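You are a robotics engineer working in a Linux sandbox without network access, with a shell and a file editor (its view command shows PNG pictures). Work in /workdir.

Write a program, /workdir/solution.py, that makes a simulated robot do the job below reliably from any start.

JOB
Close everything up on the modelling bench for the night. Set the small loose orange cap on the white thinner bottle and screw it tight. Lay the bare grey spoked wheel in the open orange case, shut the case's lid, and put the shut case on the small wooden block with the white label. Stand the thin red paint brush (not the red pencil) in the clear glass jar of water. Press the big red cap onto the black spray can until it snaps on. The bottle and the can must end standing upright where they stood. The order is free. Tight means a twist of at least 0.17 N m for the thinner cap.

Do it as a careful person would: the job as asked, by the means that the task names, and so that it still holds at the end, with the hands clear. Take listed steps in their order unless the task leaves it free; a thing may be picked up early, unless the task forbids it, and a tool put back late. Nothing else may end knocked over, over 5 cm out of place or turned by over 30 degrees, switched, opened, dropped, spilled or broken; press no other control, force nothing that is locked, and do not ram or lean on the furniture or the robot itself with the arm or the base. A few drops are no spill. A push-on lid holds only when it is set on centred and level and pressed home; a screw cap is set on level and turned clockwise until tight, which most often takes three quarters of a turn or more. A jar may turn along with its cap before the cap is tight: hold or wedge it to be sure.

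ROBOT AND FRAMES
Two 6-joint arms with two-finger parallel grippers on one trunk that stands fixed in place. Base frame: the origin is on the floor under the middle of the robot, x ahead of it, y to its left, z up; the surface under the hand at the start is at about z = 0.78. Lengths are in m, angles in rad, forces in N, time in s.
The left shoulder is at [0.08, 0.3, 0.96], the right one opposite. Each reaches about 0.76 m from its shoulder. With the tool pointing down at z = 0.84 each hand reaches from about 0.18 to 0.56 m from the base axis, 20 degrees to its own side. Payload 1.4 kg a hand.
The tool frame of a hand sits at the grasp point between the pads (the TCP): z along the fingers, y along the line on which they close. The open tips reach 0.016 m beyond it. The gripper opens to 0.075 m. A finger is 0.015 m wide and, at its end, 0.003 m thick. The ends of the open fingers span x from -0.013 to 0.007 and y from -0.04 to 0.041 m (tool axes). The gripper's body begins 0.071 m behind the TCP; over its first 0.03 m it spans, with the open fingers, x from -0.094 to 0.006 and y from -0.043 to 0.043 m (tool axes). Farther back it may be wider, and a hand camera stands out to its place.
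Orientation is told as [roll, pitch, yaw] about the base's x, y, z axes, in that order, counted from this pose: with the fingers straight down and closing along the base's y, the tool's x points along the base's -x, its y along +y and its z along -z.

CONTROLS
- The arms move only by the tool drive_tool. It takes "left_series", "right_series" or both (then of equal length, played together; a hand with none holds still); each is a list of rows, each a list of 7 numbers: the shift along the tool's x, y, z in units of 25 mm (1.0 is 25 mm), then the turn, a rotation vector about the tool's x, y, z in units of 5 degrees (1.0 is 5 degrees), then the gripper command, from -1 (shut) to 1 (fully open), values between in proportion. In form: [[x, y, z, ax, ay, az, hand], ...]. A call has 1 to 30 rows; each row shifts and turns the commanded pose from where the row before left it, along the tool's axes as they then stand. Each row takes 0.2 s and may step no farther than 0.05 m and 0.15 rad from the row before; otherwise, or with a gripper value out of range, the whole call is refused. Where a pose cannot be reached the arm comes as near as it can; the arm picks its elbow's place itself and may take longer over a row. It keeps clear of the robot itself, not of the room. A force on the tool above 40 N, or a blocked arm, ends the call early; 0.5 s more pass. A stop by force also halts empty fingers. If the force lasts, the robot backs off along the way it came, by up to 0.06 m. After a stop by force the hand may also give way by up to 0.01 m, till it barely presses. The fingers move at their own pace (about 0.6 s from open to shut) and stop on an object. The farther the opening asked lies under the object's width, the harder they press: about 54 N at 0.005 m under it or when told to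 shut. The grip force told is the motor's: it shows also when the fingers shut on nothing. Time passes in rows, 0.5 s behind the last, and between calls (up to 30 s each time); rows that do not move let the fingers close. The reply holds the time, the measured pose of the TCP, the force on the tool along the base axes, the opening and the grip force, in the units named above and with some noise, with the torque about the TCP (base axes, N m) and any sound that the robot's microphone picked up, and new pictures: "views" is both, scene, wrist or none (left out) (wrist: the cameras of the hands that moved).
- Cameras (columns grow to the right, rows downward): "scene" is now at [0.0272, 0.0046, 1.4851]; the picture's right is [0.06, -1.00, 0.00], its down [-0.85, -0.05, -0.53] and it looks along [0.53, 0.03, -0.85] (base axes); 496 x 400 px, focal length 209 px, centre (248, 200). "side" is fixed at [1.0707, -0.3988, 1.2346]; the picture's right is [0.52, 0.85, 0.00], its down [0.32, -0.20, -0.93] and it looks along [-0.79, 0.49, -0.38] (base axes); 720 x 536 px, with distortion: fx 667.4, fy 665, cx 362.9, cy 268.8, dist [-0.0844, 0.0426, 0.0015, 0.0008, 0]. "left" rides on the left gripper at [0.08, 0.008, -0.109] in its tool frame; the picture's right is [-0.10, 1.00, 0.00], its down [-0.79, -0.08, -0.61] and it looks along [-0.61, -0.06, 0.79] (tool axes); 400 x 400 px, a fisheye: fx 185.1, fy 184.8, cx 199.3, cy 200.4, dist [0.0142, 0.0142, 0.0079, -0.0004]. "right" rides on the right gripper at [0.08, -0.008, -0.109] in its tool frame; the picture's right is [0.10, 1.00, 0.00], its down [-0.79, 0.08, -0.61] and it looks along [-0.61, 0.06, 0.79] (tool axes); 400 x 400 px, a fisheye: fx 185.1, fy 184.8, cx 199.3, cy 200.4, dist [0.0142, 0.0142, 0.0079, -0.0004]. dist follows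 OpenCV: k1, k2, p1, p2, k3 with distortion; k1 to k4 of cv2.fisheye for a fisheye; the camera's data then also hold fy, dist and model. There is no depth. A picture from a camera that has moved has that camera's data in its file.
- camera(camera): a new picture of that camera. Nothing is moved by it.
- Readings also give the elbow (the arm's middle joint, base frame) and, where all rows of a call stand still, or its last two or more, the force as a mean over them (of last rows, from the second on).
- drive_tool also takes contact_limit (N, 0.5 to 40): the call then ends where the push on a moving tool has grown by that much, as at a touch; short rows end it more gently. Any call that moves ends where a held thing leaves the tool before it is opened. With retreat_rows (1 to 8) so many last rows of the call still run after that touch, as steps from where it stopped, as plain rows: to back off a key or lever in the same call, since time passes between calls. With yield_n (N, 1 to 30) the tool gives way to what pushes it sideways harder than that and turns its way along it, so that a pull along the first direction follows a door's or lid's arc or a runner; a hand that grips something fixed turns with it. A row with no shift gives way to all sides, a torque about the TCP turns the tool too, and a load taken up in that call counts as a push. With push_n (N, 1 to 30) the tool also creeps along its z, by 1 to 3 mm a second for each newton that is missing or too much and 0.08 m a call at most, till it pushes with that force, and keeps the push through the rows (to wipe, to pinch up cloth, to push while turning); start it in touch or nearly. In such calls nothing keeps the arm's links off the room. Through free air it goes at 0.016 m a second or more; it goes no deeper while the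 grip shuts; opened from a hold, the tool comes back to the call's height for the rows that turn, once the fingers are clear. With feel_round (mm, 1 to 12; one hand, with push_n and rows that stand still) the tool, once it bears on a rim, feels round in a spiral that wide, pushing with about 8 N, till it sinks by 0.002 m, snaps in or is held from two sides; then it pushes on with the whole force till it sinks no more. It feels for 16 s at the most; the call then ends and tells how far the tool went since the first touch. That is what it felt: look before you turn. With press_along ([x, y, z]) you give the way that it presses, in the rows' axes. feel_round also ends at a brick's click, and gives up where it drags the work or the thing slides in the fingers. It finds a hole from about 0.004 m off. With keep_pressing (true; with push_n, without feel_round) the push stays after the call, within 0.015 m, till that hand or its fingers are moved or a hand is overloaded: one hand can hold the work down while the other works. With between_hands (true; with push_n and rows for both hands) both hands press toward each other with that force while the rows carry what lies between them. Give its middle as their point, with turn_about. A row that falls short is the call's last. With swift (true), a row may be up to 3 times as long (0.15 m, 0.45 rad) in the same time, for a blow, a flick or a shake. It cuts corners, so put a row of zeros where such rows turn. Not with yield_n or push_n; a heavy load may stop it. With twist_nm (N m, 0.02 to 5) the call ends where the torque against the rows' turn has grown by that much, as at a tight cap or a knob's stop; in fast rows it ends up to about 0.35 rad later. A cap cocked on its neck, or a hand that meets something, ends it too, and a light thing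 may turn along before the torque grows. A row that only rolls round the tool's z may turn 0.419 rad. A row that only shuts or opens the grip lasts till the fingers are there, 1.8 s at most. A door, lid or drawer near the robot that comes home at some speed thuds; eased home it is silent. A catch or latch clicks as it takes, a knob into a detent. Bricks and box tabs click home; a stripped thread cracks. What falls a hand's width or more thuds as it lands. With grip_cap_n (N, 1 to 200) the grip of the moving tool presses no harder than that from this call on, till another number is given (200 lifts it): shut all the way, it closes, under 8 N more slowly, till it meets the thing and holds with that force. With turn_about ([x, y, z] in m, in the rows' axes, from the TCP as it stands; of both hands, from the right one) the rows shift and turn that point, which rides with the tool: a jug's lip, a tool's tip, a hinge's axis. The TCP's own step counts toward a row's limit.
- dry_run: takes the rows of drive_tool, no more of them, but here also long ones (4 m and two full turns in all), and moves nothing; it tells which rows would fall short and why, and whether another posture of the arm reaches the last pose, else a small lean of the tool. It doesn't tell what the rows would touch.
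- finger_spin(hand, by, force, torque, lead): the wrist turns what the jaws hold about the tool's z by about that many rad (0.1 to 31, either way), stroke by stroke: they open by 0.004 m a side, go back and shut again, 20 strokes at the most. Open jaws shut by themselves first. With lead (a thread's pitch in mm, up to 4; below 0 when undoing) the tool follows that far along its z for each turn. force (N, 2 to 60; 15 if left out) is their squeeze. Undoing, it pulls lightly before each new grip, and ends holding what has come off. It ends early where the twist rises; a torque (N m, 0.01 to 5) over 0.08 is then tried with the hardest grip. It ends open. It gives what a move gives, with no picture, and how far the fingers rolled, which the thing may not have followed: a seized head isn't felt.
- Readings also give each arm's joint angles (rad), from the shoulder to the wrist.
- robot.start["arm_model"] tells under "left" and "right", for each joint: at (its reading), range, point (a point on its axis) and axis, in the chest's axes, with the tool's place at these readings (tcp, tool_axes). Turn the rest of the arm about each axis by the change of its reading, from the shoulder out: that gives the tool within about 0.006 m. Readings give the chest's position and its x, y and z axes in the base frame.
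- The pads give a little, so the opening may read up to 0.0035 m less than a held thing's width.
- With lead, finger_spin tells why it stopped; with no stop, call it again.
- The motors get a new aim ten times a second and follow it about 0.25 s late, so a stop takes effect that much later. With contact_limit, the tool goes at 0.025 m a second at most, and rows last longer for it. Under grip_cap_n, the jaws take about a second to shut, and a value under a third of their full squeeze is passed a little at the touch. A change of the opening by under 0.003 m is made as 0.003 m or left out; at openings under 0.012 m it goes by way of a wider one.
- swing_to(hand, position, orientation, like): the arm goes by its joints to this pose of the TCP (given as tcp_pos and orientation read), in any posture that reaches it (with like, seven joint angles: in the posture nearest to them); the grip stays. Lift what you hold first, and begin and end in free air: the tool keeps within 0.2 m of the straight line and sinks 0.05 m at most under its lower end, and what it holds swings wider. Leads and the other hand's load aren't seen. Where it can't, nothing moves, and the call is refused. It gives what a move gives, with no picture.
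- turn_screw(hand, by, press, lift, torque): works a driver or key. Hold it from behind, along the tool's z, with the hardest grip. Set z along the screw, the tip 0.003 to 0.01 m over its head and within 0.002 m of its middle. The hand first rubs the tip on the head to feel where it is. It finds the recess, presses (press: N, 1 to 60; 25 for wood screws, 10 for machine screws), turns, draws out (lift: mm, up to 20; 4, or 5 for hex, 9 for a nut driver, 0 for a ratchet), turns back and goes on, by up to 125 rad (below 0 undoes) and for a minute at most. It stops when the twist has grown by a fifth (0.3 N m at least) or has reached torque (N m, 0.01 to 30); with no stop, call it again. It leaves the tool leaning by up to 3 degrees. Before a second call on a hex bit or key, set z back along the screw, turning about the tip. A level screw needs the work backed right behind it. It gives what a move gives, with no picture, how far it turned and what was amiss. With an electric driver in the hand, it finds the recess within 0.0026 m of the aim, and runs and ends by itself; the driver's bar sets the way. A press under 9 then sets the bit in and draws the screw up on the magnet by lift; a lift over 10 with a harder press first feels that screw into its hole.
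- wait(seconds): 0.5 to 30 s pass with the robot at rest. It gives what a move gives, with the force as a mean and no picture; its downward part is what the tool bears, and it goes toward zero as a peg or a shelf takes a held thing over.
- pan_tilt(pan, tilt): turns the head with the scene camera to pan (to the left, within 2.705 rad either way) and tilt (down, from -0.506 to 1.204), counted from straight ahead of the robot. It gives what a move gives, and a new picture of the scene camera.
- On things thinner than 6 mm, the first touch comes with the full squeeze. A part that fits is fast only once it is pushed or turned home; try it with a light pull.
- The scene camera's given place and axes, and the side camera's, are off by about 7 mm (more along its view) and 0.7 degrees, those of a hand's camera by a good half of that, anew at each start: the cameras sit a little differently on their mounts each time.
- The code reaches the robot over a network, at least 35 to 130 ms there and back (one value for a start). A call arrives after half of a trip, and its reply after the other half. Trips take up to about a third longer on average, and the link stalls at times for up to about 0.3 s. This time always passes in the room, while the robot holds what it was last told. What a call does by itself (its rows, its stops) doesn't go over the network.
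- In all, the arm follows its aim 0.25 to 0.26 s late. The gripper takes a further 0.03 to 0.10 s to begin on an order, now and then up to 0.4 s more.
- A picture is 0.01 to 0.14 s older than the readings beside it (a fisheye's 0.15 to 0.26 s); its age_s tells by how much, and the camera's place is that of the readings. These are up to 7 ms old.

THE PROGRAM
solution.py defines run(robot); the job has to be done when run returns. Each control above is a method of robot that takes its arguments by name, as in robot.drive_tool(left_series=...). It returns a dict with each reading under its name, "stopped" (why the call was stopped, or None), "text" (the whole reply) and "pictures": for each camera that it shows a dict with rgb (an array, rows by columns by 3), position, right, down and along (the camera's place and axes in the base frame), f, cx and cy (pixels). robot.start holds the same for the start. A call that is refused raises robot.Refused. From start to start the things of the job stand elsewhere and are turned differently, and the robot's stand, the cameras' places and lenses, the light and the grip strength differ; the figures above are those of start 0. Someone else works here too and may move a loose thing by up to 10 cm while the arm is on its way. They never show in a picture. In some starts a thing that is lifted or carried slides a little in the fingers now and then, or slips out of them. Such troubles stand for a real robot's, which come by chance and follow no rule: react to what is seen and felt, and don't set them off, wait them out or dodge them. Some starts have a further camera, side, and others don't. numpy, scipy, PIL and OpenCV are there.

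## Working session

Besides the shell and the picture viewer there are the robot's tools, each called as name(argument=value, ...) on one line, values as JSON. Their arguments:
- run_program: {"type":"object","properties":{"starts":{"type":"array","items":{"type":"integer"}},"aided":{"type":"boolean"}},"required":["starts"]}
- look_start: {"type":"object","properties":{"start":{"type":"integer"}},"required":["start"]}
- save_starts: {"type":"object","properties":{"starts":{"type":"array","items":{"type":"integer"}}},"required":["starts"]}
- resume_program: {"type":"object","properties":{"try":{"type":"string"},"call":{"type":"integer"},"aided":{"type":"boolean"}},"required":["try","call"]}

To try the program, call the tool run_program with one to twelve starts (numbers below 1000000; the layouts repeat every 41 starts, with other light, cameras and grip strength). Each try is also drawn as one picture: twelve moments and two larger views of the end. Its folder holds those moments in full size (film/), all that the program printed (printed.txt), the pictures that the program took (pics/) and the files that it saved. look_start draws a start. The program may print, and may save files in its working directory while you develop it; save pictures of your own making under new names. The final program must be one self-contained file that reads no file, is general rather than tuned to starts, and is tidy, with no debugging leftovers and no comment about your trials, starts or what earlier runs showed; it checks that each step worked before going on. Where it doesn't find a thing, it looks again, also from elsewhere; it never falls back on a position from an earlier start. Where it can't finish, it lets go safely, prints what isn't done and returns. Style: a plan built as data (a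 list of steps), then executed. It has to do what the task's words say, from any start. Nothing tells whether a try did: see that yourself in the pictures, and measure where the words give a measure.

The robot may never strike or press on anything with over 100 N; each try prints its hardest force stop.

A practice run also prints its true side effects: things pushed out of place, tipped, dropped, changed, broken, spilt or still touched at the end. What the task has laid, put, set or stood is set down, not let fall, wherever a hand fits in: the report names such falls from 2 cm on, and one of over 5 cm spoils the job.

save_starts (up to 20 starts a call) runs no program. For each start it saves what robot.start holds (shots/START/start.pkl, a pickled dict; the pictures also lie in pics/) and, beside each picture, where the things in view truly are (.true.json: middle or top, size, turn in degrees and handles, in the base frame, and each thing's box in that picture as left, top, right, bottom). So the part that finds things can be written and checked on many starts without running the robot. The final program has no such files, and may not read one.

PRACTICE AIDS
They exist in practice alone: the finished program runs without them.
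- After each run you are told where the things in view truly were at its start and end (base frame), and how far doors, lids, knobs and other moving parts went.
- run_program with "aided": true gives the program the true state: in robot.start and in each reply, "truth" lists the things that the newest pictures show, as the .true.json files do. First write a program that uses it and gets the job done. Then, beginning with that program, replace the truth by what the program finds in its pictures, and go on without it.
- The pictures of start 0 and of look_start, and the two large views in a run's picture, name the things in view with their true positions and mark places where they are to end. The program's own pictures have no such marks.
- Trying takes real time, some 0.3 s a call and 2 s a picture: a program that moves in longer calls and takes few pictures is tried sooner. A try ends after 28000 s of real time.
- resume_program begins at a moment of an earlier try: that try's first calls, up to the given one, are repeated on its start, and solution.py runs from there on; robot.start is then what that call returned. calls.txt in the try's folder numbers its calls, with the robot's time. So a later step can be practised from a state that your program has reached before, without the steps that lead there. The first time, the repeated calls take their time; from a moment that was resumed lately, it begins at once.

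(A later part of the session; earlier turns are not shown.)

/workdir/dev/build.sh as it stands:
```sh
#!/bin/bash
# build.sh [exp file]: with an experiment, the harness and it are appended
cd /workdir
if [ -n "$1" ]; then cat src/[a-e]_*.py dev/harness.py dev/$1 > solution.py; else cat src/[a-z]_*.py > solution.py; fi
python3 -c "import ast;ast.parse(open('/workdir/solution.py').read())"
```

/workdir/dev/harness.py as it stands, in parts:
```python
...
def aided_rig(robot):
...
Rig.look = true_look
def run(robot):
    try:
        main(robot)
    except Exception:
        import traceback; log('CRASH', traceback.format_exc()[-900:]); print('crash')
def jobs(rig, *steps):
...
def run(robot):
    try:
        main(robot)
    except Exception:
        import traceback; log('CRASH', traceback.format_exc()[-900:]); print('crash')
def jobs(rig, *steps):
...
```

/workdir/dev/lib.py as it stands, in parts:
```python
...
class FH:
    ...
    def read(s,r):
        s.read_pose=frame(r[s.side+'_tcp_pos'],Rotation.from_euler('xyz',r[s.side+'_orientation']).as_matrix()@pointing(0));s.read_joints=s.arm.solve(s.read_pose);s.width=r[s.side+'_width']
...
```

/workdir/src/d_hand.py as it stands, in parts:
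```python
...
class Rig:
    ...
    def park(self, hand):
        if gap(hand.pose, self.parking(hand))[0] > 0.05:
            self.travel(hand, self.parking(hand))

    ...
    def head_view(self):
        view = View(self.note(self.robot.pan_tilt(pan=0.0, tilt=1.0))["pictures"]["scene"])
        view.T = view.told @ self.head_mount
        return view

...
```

```bash
cd /workdir; cat src/c_things.py; sed -n 1,110p src/b_view.py
```

```text
# ---------------------------------------------------------------- the things

class Round:
    """A convex turned shape, from its outline of (radius, height) in millimetres."""

    def __init__(self, *outline):
        self.outline = np.array(outline) / 1000
        angles = np.linspace(0, 2 * np.pi, 36, endpoint=False)
        self.points = np.array([(r * np.cos(a), r * np.sin(a), z) for r, z in self.outline for a in angles])

    def distance(self, p):
        r, z = np.hypot(p[..., 0], p[..., 1]), p[..., 2]
        normals = unit(np.diff(self.outline, axis=0))[:, ::-1] * [1, -1]
        side = np.max([(r - a[0]) * n[0] + (z - a[1]) * n[1] for a, n in zip(self.outline, normals)], 0)
        return np.maximum(side, np.maximum(self.outline[0, 1] - z, z - self.outline[-1, 1]))


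class Convex:
    """The convex hull of some points."""

    def __init__(self, points):
        self.points = points
        self.faces = np.unique(ConvexHull(points).equations.round(5), axis=0)

    def distance(self, p):
        return (p @ self.faces[:, :3].T + self.faces[:, 3]).max(-1)


def box(low, high, T=np.eye(4)):
    """A box from two corners in millimetres, placed by T."""
    low, high = np.array(low) / 1000, np.array(high) / 1000
    return Convex(apply(T, box_edges((high - low) / 2) + (low + high) / 2))


def box_edges(half, spacing=0.012):
    corners = box_corners(-half, half)
    return np.concatenate([np.linspace(a, b, int(np.linalg.norm(a - b) / spacing) + 2)
                           for k, a in enumerate(corners) for b in corners[k + 1:] if (a != b).sum() == 1])


HINGE = np.array([0.0, 0.034, 0.024])


def lid_frame(angle):
    """The case's lid in the case's frame: the origin on the hinge, the free edge toward -y."""
    return frame(HINGE, spin(0, -angle))


def lid_parts(T=np.eye(4)):
    return [box((-45, -66.5, 0), (45, 0, 2.5), T), box((-12, -73, 0), (12, -66, 2.5), T)]


class Thing:
    """A thing of the job. T is its pose, with the origin in the middle of its foot; None while it is not known."""

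    def __init__(self, name, parts, width=0.0):
        self.name, self.parts, self.width = name, parts, width
        self.round = isinstance(parts[0], Round)
        self.T = None

    @property
    def place(self):
        return self.T[:3, 3]

    @property
    def points(self):
        return np.concatenate([part.points for part in self.parts])

    def distance(self, points):
        local = (points - self.place) @ self.T[:3, :3]
        return np.min([part.distance(local) for part in self.parts], 0)


class Lid(Thing):
    """The case's lid while it stands open. Once shut, it counts as a part of the case."""

    def __init__(self, case):
        self.name, self.parts, self.case, self.angle = "lid", lid_parts(), case, np.radians(100)

    @property
    def T(self):
        return self.case.T @ lid_frame(self.angle) if self.angle and self.case.T is not None else None

    def shut(self):
        self.angle = 0.0
        self.case.parts = [box((-45, -32.5, 0), (45, 32.5, 26.5)), lid_parts(lid_frame(0))[1]]


def job_things():
    case = Thing("case", [box((-45, -32.5, 0), (45, 32.5, 24))], 0.064)
    return {thing.name: thing for thing in (
        Thing("bottle", [Round((22, 0), (22, 85), (21.3, 88), (19, 93), (14.5, 99), (11, 103)), Round((10.5, 103), (10.5, 116))], 0.043),
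        Thing("orange cap", [Round((13, 0), (13, 14))], 0.025),
        Thing("can", [Round((33, 0), (33, 147), (28.5, 155), (23.5, 162), (16.5, 167)), Round((8, 167), (8, 179))]),
        Thing("red cap", [Round((33, 0), (32.6, 46), (31.5, 49), (29, 51))], 0.060),
        Thing("wheel", [Round((25, 0.5), (27.3, 3.5), (28, 7), (27.3, 10.5), (25, 13), (21, 14))], 0.055),
        case, Lid(case),
        Thing("block", [box((-50, -70, 0), (50, 70, 18))]),
        Thing("jar", [Round((33, 0), (33, 65), (30, 72)), Round((30, 72), (30, 78))]),
        Thing("brush", [box((-85, -2, 0), (85, 2, 5))], 0.002))}


# ---------------------------------------------------------------- pictures

def box_corners(low, high):
    return np.array([[x, y, z] for x in (low[0], high[0]) for y in (low[1], high[1]) for z in (low[2], high[2])])


def gripper_parts(width):
    """The gripper as convex pieces (their corners, in the tool frame)."""
    # Cuts through a finger: z, back x, front x, thickness.
    cuts = [(0.016, -0.008, 0.002, 0.003), (-0.010, -0.024, 0.005, 0.009),
            (-0.040, -0.055, 0.007, 0.021), (-0.060, -0.092, 0.008, 0.026), (-0.071, -0.092, 0.008, 0.026)]
    parts = [box_corners((-0.094, -0.045, -0.101), (0.006, 0.045, -0.062)),
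             box_corners((-0.078, -0.033, -0.160), (-0.010, 0.033, -0.101))]
    for sign in (1, -1):
        rings = [[(x, sign * (width / 2 + t), z) for x in (back, front) for t in (0, thick)]
                 for z, back, front, thick in cuts]
        parts += [np.array(a + b) for a, b in zip(rings, rings[1:])]
    return parts


def with_midpoints(corners, steps=4):
    i, j = np.triu_indices(len(corners), 1)
    s = np.linspace(0, 1, steps + 1)[:, None, None]
    return (corners[i] * s + corners[j] * (1 - s)).reshape(-1, 3)


class View:
    """One picture with its camera. T is the best knowledge of the camera's pose."""

    def __init__(self, picture, hand=None):
        self.rgb = np.ascontiguousarray(picture["rgb"])
        self.focal = np.array([picture["f"], picture.get("fy", picture["f"])])
        self.centre = np.array([picture["cx"], picture["cy"]])
        self.dist = picture["dist"] if picture.get("model") == "fisheye" else None
        axes = np.array([picture["right"], picture["down"], picture["along"]]).T
        self.told = frame(picture["position"], Rotation.from_matrix(axes).as_matrix())
        self.T = self.told
        self.hand = hand
        self.free = np.ones(self.rgb.shape[:2], np.uint8)
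        if hand:
            self.joints, self.width = hand.read_joints, hand.width
            self.on_tool = inverse(hand.read_pose) @ self.told
            self.locate(hand.zero, hand.base, hand.mount)
            self.mask_gripper()

    def locate(self, zero, base, mount):
        self.tool = shifted(self.hand.arm.forward(self.joints + zero), base)
        self.T = self.tool @ self.on_tool @ mount

    def mask_gripper(self, margin=5):
        covered = (cv2.blur(self.rgb.max(-1), (3, 3)) < 6).astype(np.uint8)
        rows, columns = np.indices(covered.shape)
        covered &= np.hypot(columns - self.centre[0], rows - self.centre[1]) > 190
        covered |= np.hypot(columns - self.centre[0], rows - self.centre[1]) > 212
        for part in gripper_parts(self.width):
            outline = cv2.convexHull(self.project(apply(self.tool, with_midpoints(part))).round().astype(np.int32))
            cv2.fillConvexPoly(covered, outline, 1)
        self.free = 1 - cv2.dilate(covered, np.ones((2 * margin + 1,) * 2, np.uint8))

    @property
    def eye(self):
        return self.T[:3, 3]

    def project(self, points):
        c = (points - self.eye) @ self.T[:3, :3]
        if self.dist is None:
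            return c[..., :2] / np.maximum(c[..., 2:], 1e-4) * self.focal + self.centre
        r = np.hypot(c[..., 0], c[..., 1]) + 1e-12
        a = np.arctan2(r, c[..., 2])
        k, s = self.dist, np.minimum(a * a, 3.0)
        bent = a * (1 + s * (k[0] + s * (k[1] + s * (k[2] + s * k[3]))))
        return c[..., :2] * (bent / r)[..., None] * self.focal + self.centre

    def sample(self, image, pixels, method=cv2.INTER_LINEAR):
        """The image's values at any array of pixel places; zero outside."""
        flat = pixels.reshape(-1, 2).astype(np.float32)
        grid = np.pad(flat, ((0, -len(flat) % 1024), (0, 0))).reshape(-1, 1024, 2)
        values = cv2.remap(image, grid, None, method).reshape((-1,) + image.shape[2:])
        return values[:len(flat)].reshape(pixels.shape[:-1] + image.shape[2:])

    def sees(self, pixels):
        return self.sample(self.free, pixels, cv2.INTER_NEAREST) > 0


# ---------------------------------------------------------------- calibration on the bench's grain

MAP_LOW, MAP_HIGH = np.array([0.14, -0.75]), np.array([0.92, 0.75])


def bench_texture(view, cell):
    """The picture laid flat on the bench, reduced to its fine pattern, and where that is valid."""
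    grid = np.meshgrid(*[np.arange(a, b, cell) for a, b in zip(MAP_LOW, MAP_HIGH)], [BENCH], indexing="ij")
    points = np.stack(grid, -1)[:, :, 0]
    pixels = view.project(points)
    footprint = ((points - view.eye) ** 2).sum(-1) / (view.eye[2] - BENCH) / view.focal[0]
    valid = view.sees(pixels) & (footprint < max(0.0055, 2.5 * cell))
    weight = valid.astype(np.float32)
    grey = view.sample(np.log(view.rgb.astype(np.float32).sum(-1) + 20), pixels)

    def blur(image, sigma):
        return cv2.GaussianBlur(image * weight, (0, 0), sigma) / (cv2.GaussianBlur(weight, (0, 0), sigma) + 1e-6)

    fine = blur(grey, 0.9) - blur(grey, 3.0)
    return fine / np.sqrt(blur(fine * fine, 4) + 0.008 ** 2) * weight, valid


def match_textures(first, second, cell, half, search):
    """Places on the bench that two flattened pictures share, with the weight of each match."""
```

```bash
cd /workdir; sed -n 1,75p src/a_geom.py; cat dev/lib.py; cat dev/show.sh
```

```text
import functools

import cv2
import numpy as np
from scipy.spatial import ConvexHull
from scipy.spatial.transform import Rotation

BENCH = 0.78
UP = np.array([0.0, 0.0, 1.0])
HANDS = ("left", "right")


# ---------------------------------------------------------------- geometry

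def spin(axis, angle):
    """Rotation matrices about a coordinate axis (0, 1, 2), for any array of angles."""
    angle = np.asarray(angle, float)
    j, k = (axis + 1) % 3, (axis + 2) % 3
    R = np.zeros(angle.shape + (3, 3))
    R[..., axis, axis] = 1
    R[..., j, j] = R[..., k, k] = np.cos(angle)
    R[..., k, j] = np.sin(angle)
    R[..., j, k] = -np.sin(angle)
    return R


def rot(vector):
    return Rotation.from_rotvec(vector).as_matrix()


def rotvec(R):
    return Rotation.from_matrix(R).as_rotvec()


def wrap(angle):
    return (angle + np.pi) % (2 * np.pi) - np.pi


def unit(v):
    return v / (np.linalg.norm(v, axis=-1, keepdims=True) + 1e-12)


def frame(p, R=np.eye(3)):
    """Homogeneous transforms from positions and rotations."""
    p = np.asarray(p, float)
    T = np.zeros(np.broadcast_shapes(p.shape[:-1], R.shape[:-2]) + (4, 4))
    T[..., :3, :3], T[..., :3, 3], T[..., 3, 3] = R, p, 1
    return T


def inverse(T):
    Rt = np.swapaxes(T[..., :3, :3], -1, -2)
    return frame(-(Rt @ T[..., :3, 3:])[..., 0], Rt)


def apply(T, points):
    return points @ np.swapaxes(T[..., :3, :3], -1, -2) + T[..., None, :3, 3]


def shifted(T, by):
    return frame(by) @ T


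def pointing(yaw, tilt=0.0):
    """Tool axes: fingers down, leaning by tilt toward the heading yaw, closing across it."""
    return spin(2, yaw) @ spin(1, np.pi - np.asarray(tilt))


def between(A, B, steps):
    """Poses on the straight way from A to B, without A."""
    s = np.arange(1, steps + 1)[:, None] / steps
    turn = rotvec(A[:3, :3].T @ B[:3, :3])
    return frame(A[:3, 3] + s * (B[:3, 3] - A[:3, 3]), A[:3, :3] @ rot(s * turn))


import os;os.environ['OPENBLAS_NUM_THREADS']='1'
import sys,pickle,glob,time,json
src=''.join(open(f).read() for f in sorted(glob.glob('/workdir/src/[a-e]_*.py')))
exec(compile(src,'SRC','exec'))
np.set_printoptions(precision=2,suppress=True,linewidth=200)
class FH:
    def __init__(s,start,side):
        s.side=side;s.arm=Arm(start,side);s.zero=np.zeros(6);s.mount=np.eye(4);s.base=np.zeros(3);s.read(start);s.rest=s.read_joints
    def read(s,r):
        s.read_pose=frame(r[s.side+'_tcp_pos'],Rotation.from_euler('xyz',r[s.side+'_orientation']).as_matrix()@pointing(0));s.read_joints=s.arm.solve(s.read_pose);s.width=r[s.side+'_width']
def start(s): return pickle.load(open(f'/workdir/shots/{s%41}/start.pkl','rb'))
def truth(s):
    T={}
    for f in glob.glob(f'/workdir/shots/{s%41}/pics/*.true.json'):
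        for t in json.load(open(f))['things']: T[t['name']]=t
    return T
def tile(ims,n,path='/workdir/view/a.png'):
    h=max(i.shape[0] for i in ims);w=max(i.shape[1] for i in ims)
    ims=[np.pad(i if i.ndim==3 else np.dstack([i]*3),((0,h-i.shape[0]),(0,w-i.shape[1]),(0,0))) for i in ims]
    while len(ims)%n: ims.append(ims[0]*0)
    cv2.imwrite(path,np.vstack([np.hstack(ims[i:i+n]) for i in range(0,len(ims),n)])[...,::-1])
def ortho(v,z,x0,x1,y0,y1,res):
    X,Y=np.meshgrid(np.arange(x1,x0,-res),np.arange(y1,y0,-res),indexing='ij')
    uv=v.project(np.stack([X,Y,np.full_like(X,z)],-1))
    return v.sample(v.rgb,uv),v.sees(uv)
def ring(c,r,z,n=60):
    a=np.linspace(0,2*np.pi,n);return np.c_[c[0]+r*np.cos(a),c[1]+r*np.sin(a),np.full(n,z)]
NAMES = {'bottle': 'thinner bottle', 'orange cap': 'thinner cap', 'can': 'spray can', 'red cap': 'lid', 'wheel': 'grey spoked wheel', 'case': 'orange parts case', 'block': 'wooden display base', 'jar': 'rinsing jar', 'brush': 'red paint brush'}
def tpose(t): return frame([t['centre'][0], t['centre'][1], t['foot_top_z'][0]], spin(2, np.radians(t['yaw'])))
def fake_rig(s):
    class R: pass
    R.start=start(s); rig=Rig(R); T=truth(s)
    for n in NAMES: rig.things[n].T=tpose(T[NAMES[n]]) if NAMES[n] in T else None
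    if rig.things['orange cap'].T is None: rig.things['orange cap'].T=frame([0.5,-0.27 if s!=18 else -0.17,BENCH])
    for h in rig.hands: h.read_joints=h.aim=h.joints_for(rig.parking(h))
    return rig
def calls(path):
    out=[]
    with open(path+'/calls.pkl','rb') as f:
        while True:
            try: out.append(pickle.load(f))
            except EOFError: return out
#!/bin/bash
# show.sh run-dir pattern : compact log from the first match on
grep -A2000 -m1 "$2" /workdir/runs/$1/log.txt | sed -E "s/\{'(twist_nm|grip_cap_n|contact_limit)': [0-9.]+\}//; s/\['(left|right)'\]//; s/orange //; s/ +/ /g" | tr '\n' '\r' | sed -E 's/\r== turned\r TRUTH/ =>/g; s/\r TRUTH/ =>/g' | tr '\r' '\n' | cut -c1-${4:-230} | head -${3:-80}
```

```bash
cd /workdir; python3 - <<'E'
s=open('dev/harness.py').read()
i=s.rindex('def run(robot):')
open('dev/harness.py','w').write(s[:i])
E
cat > dev/exp13.py <<'E'
def main(robot):
    robot, rig = aided_rig(robot)
    jobs(rig, set_thinner_cap, lay_wheel, shut_case, put_case, cap_can, stand_brush, screw_thinner_cap)
    for h in rig.hands: rig.park(h)
    robot.tag = 'end'; rig.head_view()
E
dev/build.sh exp13.py; tail -22 dev/harness.py | head -8
```

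```text
Rig.look = true_look
def run(robot):
    try:
        main(robot)
    except Exception:
        import traceback; log('CRASH', traceback.format_exc()[-900:]); print('crash')
def jobs(rig, *steps):
    for f in steps:
```

run_program(starts=[0,7], aided=true)

```text
start 0: the program ran to its end; ended at 360 s after 217 calls; force stops 0; side effects: none; picture: runs/020_start0/film.png
truly, at the start (base frame, m): thinner bottle middle [0.43, -0.235, 0.838], turned -108.0 degrees; grey spoked wheel middle [0.316, -0.145, 0.787], turned 50.0 degrees; parts case top [0.351, -0.018, 0.782], turned 118.0 degrees; parts case lid middle [0.314, -0.037, 0.839], turned to 100.0 degrees (shut 0.0, open 115.0); orange parts case middle [0.351, -0.018, 0.792], turned 118.0 degrees; wooden display base middle [0.512, -0.01, 0.789], turned 168.0 degrees; red paint brush middle [0.327, 0.291, 0.783], turned 131.0 degrees; rinsing jar middle [0.679, 0.144, 0.822], turned -11.0 degrees; spray can middle [0.538, 0.139, 0.869], turned 18.0 degrees; thinner cap middle [0.51, -0.22, 0.787], turned -90.0 degrees; lid middle [0.55, 0.26, 0.806], turned -90.0 degrees; timer dial middle [0.625, -0.335, 0.828], turned to 0.0 degrees (shut 0.0, open 355.0); kitchen timer middle [0.625, -0.335, 0.797], turned -90.0 degrees; steel parts dish middle [0.645, -0.455, 0.801], turned -90.0 degrees; black computer mouse middle [0.68, -0.219, 0.801], turned -87.0 degrees; left mouse button middle [0.703, -0.2, 0.81], turned to -0.0 degrees (shut 0.0, open 2.0)
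truly, at the end (base frame, m): thinner bottle middle [0.429, -0.232, 0.838], turned -110.0 degrees; grey spoked wheel middle [0.515, -0.009, 0.806], turned 89.0 degrees; parts case top [0.513, -0.01, 0.799], turned 78.0 degrees; parts case lid middle [0.514, -0.01, 0.822], turned to -0.0 degrees (shut 0.0, open 115.0); orange parts case middle [0.513, -0.01, 0.809], turned 78.0 degrees; wooden display base middle [0.512, -0.01, 0.789], turned 168.0 degrees; red paint brush middle [0.692, 0.128, 0.857], turned 129.0 degrees; rinsing jar middle [0.679, 0.144, 0.822], turned -11.0 degrees; spray can middle [0.538, 0.139, 0.869], turned 18.0 degrees; instruction sheet middle [0.41, -0.62, 0.78], its own corners [[0.317, -0.775, 0.78], [0.524, -0.76, 0.78], [0.503, -0.465, 0.78], [0.296, -0.48, 0.781]], 100% lying open; thinner cap middle [0.429, -0.232, 0.892], turned 27.0 degrees; tweezer leg middle [0.587, -0.659, 0.784], turned to -0.0 degrees (shut 0.0, open 6.0); wooden stirrer middle [0.607, 0.605, 0.781], turned -88.0 degrees
truly, parts that move: parts case lid turns from 0 (shut) to 115 (open) degrees: 100 at the start, -0 to 100 on the way, -0 at the end; timer dial turns from 0 (shut) to 355 (open) degrees: 0 at the start, 0 to 0 on the way, 0 at the end; left mouse button turns from 0 (shut) to 2 (open) degrees: -0 at the start, -0 to -0 on the way, -0 at the end; right mouse button turns from 0 (shut) to 2 (open) degrees: -0 at the start, -0 to -0 on the way, -0 at the end; tweezer leg turns from 0 (shut) to 6 (open) degrees: -0 at the start, -0 to -0 on the way, -0 at the end; scroll wheel turns from 0 (shut) to 360 (open) degrees: 0 at the start, 0 to 0 on the way, 0 at the end; lamp head turns from -25 (shut) to 45 (open) degrees: 0 at the start, 0 to 0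 on the way, 0 at the end

start 7: the program ran to its end; ended at 450 s after 270 calls; force stops 0; side effects: none; picture: runs/020_start7/film.png
truly, at the start (base frame, m): thinner bottle middle [0.487, -0.112, 0.838], turned -145.0 degrees; grey spoked wheel middle [0.314, -0.115, 0.787], turned -81.0 degrees; parts case top [0.344, -0.015, 0.782], turned -47.0 degrees; parts case lid middle [0.374, 0.013, 0.839], turned to 100.0 degrees (shut 0.0, open 115.0); orange parts case middle [0.344, -0.015, 0.792], turned -47.0 degrees; wooden display base middle [0.567, 0.012, 0.79], turned 69.0 degrees; red paint brush middle [0.503, 0.35, 0.783], turned 0.0 degrees; rinsing jar middle [0.708, 0.166, 0.822], turned 13.0 degrees; spray can middle [0.476, 0.167, 0.869], turned -141.0 degrees; thinner cap middle [0.51, -0.22, 0.787], turned -90.0 degrees; lid middle [0.55, 0.26, 0.806], turned -90.0 degrees; timer dial middle [0.625, -0.335, 0.828], turned to 0.0 degrees (shut 0.0, open 355.0); kitchen timer middle [0.625, -0.335, 0.797], turned -90.0 degrees; steel parts dish middle [0.645, -0.455, 0.801], turned -90.0 degrees; black computer mouse middle [0.68, -0.219, 0.801], turned -87.0 degrees; right mouse button middle [0.706, -0.235, 0.81], turned to -0.0 degrees (shut 0.0, open 2.0)
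truly, at the end (base frame, m): thinner bottle middle [0.49, -0.112, 0.838], turned -144.0 degrees; grey spoked wheel middle [0.569, 0.013, 0.808], turned 0.0 degrees; parts case top [0.57, 0.011, 0.801], turned 30.0 degrees; parts case lid middle [0.57, 0.01, 0.824], turned to -0.0 degrees (shut 0.0, open 115.0); orange parts case middle [0.57, 0.011, 0.811], turned 30.0 degrees; wooden display base middle [0.567, 0.012, 0.79], turned 69.0 degrees; red paint brush middle [0.724, 0.153, 0.856], turned 137.0 degrees; rinsing jar middle [0.708, 0.166, 0.822], turned 13.0 degrees; spray can middle [0.476, 0.167, 0.869], turned -141.0 degrees; instruction sheet middle [0.41, -0.62, 0.78], its own corners [[0.317, -0.775, 0.78], [0.524, -0.76, 0.78], [0.503, -0.465, 0.78], [0.296, -0.48, 0.781]], 100% lying open; tweezer leg middle [0.587, -0.659, 0.784], turned to -0.0 degrees (shut 0.0, open 6.0); steel tweezers middle [0.593, -0.667, 0.784], turned -90.0 degrees; wooden stirrer middle [0.607, 0.605, 0.781], turned -88.0 degrees
truly, parts that move: parts case lid turns from 0 (shut) to 115 (open) degrees: 100 at the start, -0 to 100.3 on the way, -0 at the end; timer dial turns from 0 (shut) to 355 (open) degrees: 0 at the start, 0 to 0 on the way, 0 at the end; right mouse button turns from 0 (shut) to 2 (open) degrees: -0 at the start, -0 to -0 on the way, -0 at the end; left mouse button turns from 0 (shut) to 2 (open) degrees: -0 at the start, -0 to -0 on the way, -0 at the end; tweezer leg turns from 0 (shut) to 6 (open) degrees: -0 at the start, -0 to -0 on the way, -0 at the end; scroll wheel turns from 0 (shut) to 360 (open) degrees: 0 at the start, 0 to 0 on the way, 0 at the end; lamp head turns from -25 (shut) to 45 (open) degrees: 0 at the start, 0 to 0 on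 the way, 0 at the end
stand_brush stopped in row 3 (left hand): the held thing left the tool; the commanded pose is now the measured one
```

View /workdir/runs/020_start0/film.png

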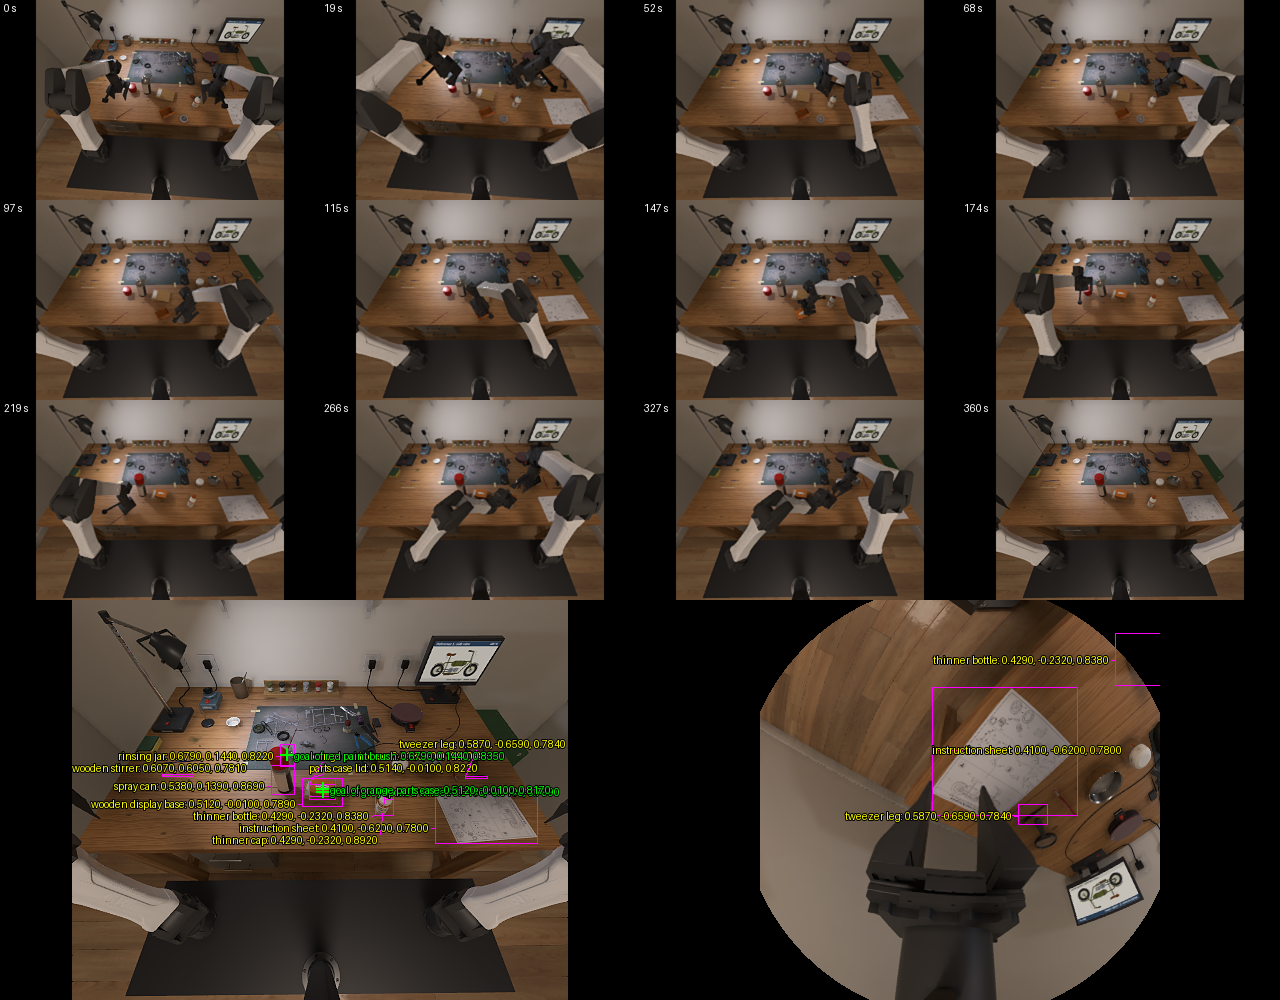

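```bash
cd /workdir; dev/show.sh 020_start7 "===== stand_brush" 75 200 | grep -v "^ #.*n2 " 
```

```text
===== stand_brush
plan brush 1.42 left q [ 5. 54. 66. 57. -1. 5.] [ 21. 36. 100. 42. -1. -99.]
 #109 t201.4 l n10 p[503.9 347.6 850.8] F[ 1. -1. 0.] M[-0.02 0.01 0.06] w30.0 g0 
 #111 t204.0 l n5 p[502.6 347.6 819.1] F[-1. -0. 2.] M[-0.07 0.07 0.01] w30.0 g0 
 #126 t220.4 l n7 p[502.7 349.6 797.6] F[-1. 0. 2.] M[ 0.01 0.03 -0.07] w30.0 g0 
 #127 t221.8 l n3 p[501.9 350.5 795.9] F[3. 0. 1.] M[0.02 0.11 0. ] w3.2 g54 
 #128 t223.2 l n4 p[502.8 349.5 806.7] F[-4. 0. -2.] M[ 0.02 -0.05 -0.02] w3.2 g54 
 #130 t225.5 l n3 p[502.7 350. 838.3] F[ 4. 0. -1.] M[ 0. -0.07 0.02] w3.2 g54 
 #131 t229.9 l n19 p[454.7 411.5 827.4] F[ 6. 2. -1.] M[ 0.02 0.07 -0.04] w3.2 g54 
 hold change [ 3.99 2.25 -0.15]
 #133 t233.4 l n9 p[454.4 416. 797.2] F[-0. 0. 2.] M[0.15 0.1 0.02] w3.2 g54 
 #134 t234.8 l n3 p[454.1 415.9 796.8] F[ 1. -0. 1.] M[0.01 0.05 0.05] w30.0 g0 
 #135 t236.8 l n7 p[454.7 416.4 845.4] F[-0. 0. -2.] M[ 0.06 -0.08 0.01] w30.0 g0 
plan brush 0.43 left q [ 3. 43. 86. 48. -1. 63.] [ -4. 50. 80. -31. 34. 7.]
 #137 t244.6 l n30 p[477.1 366.4 853.5] F[-7. -1. -1.] M[ 0.05 -0.07 0.02] w30.0 g0 
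 #139 t247.2 l n5 p[477.9 368.1 819.2] F[-4. -1. 2.] M[-0.02 0.1 0.01] w30.0 g0 
 #145 t254.4 l n7 p[478.8 368.1 798.4] F[-0. 0. 2.] M[ 0. 0.05 -0.02] w30.0 g0 
 #146 t255.8 l n3 p[479.4 368.2 798.1] F[ 1. -0. 2.] M[-0.03 0.08 -0.01] w3.6 g54 
 #147 t257.2 l n4 p[479.6 367.9 811.8] F[-1. -1. -3.] M[ 0.01 -0.04 0.02] w3.6 g54 
 #149 t259.6 l n3 p[480.3 368.4 846.1] F[-1. -0. -2.] M[ 0. -0.01 0.01] w0.0 g40 STOP row 3 (left): the held thing left the tool; {'stopped in row 3 (left hand)': 'the held thing left the tool; the co
TROUBLE stopped in row 3 (left hand): the held thing left the tool; the commanded pose is now the measured one
 #151 t262.1 l n3 p[480.3 368.4 845.6] F[-0. 0. 0.] M[ 0.01 0.03 -0.02] w30.0 g0 
 #152 t263.3 l n3 p[480.8 368. 874.6] F[-6. 0. -2.] M[ 0.03 -0.06 -0.03] w30.0 g0 
 #153 t267.7 l n19 p[ 245.1 590.8 1025. ] F[5. 6. 3.] M[-0.01 0. -0.04] w30.0 g0 
 #154 t268.8 pan_tilt {'pan': 0.0, 'tilt': 1.0} ['scene']
===== stand_brush
plan brush 0.43 left q [ 3. 45. 84. 48. -1. 63.] [ -4. 50. 80. -31. 34. 7.]
plan brush 0.43 left q [ 3. 45. 84. 48. -1. 63.] [ -4. 50. 80. -31. 34. 7.]
 #155 t273.4 l n19 p[481. 357.9 851.4] F[-5. 0. 1.] M[0. 0.07 0.03] w30.0 g0 
 #157 t276.0 l n5 p[484.8 361. 818.5] F[3. 0. 2.] M[-0.01 0.07 -0.01] w30.0 g0 
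 #161 t281.1 l n7 p[484.5 360.7 797.2] F[-0. 0. 3.] M[-0.09 0.1 -0.02] w30.0 g0 
 #162 t282.8 l n3 p[483.7 360.5 797.3] F[-3. -0. 2.] M[-0.02 0.03 -0.05] w3.6 g53 
 #163 t284.2 l n4 p[483.1 360.9 808.3] F[ 0. -0. -2.] M[ 0.01 -0.05 0.02] w3.6 g54 
 #165 t286.4 l n3 p[481.9 361.1 841.2] F[-1. 0. -2.] M[ 0. -0.04 0.02] w3.6 g54 
 #166 t290.3 l n16 p[ 718.1 147.6 1038.6] F[ 1. 0. -0.] M[0.05 0.14 0.05] w3.6 g54 
 hold change [1.72 2.8 0.12]
 #168 t292.1 l n1 p[ 718.4 145.8 1039.7] F[ 7. 0. -0.] M[-0.03 0.16 -0.04] w3.6 g55 
 #170 t296.6 l n14 p[705.8 158.3 938.2] F[ 2. -1. 1.] M[-0.01 0.09 0.06] w3.6 g54 
 #171 t298.0 l n3 p[705.3 158.9 938. ] F[ 0. -1. 1.] M[-0.01 0.05 0.04] w30.4 g0  => brush [724 153 856] y137.0 t61 | jar [708 166 822] y13.0 t0 
 #173 t299.8 l n3 p[705.2 159. 937.6] F[ 2. -0. 2.] M[0.01 0.03 0.02] w75.0 g0 
 #174 t302.0 l n8 p[ 670.6 191.9 1002.7] F[ 7. -1. -0.] M[-0.03 -0.05 0.04] w75.0 g0 
```

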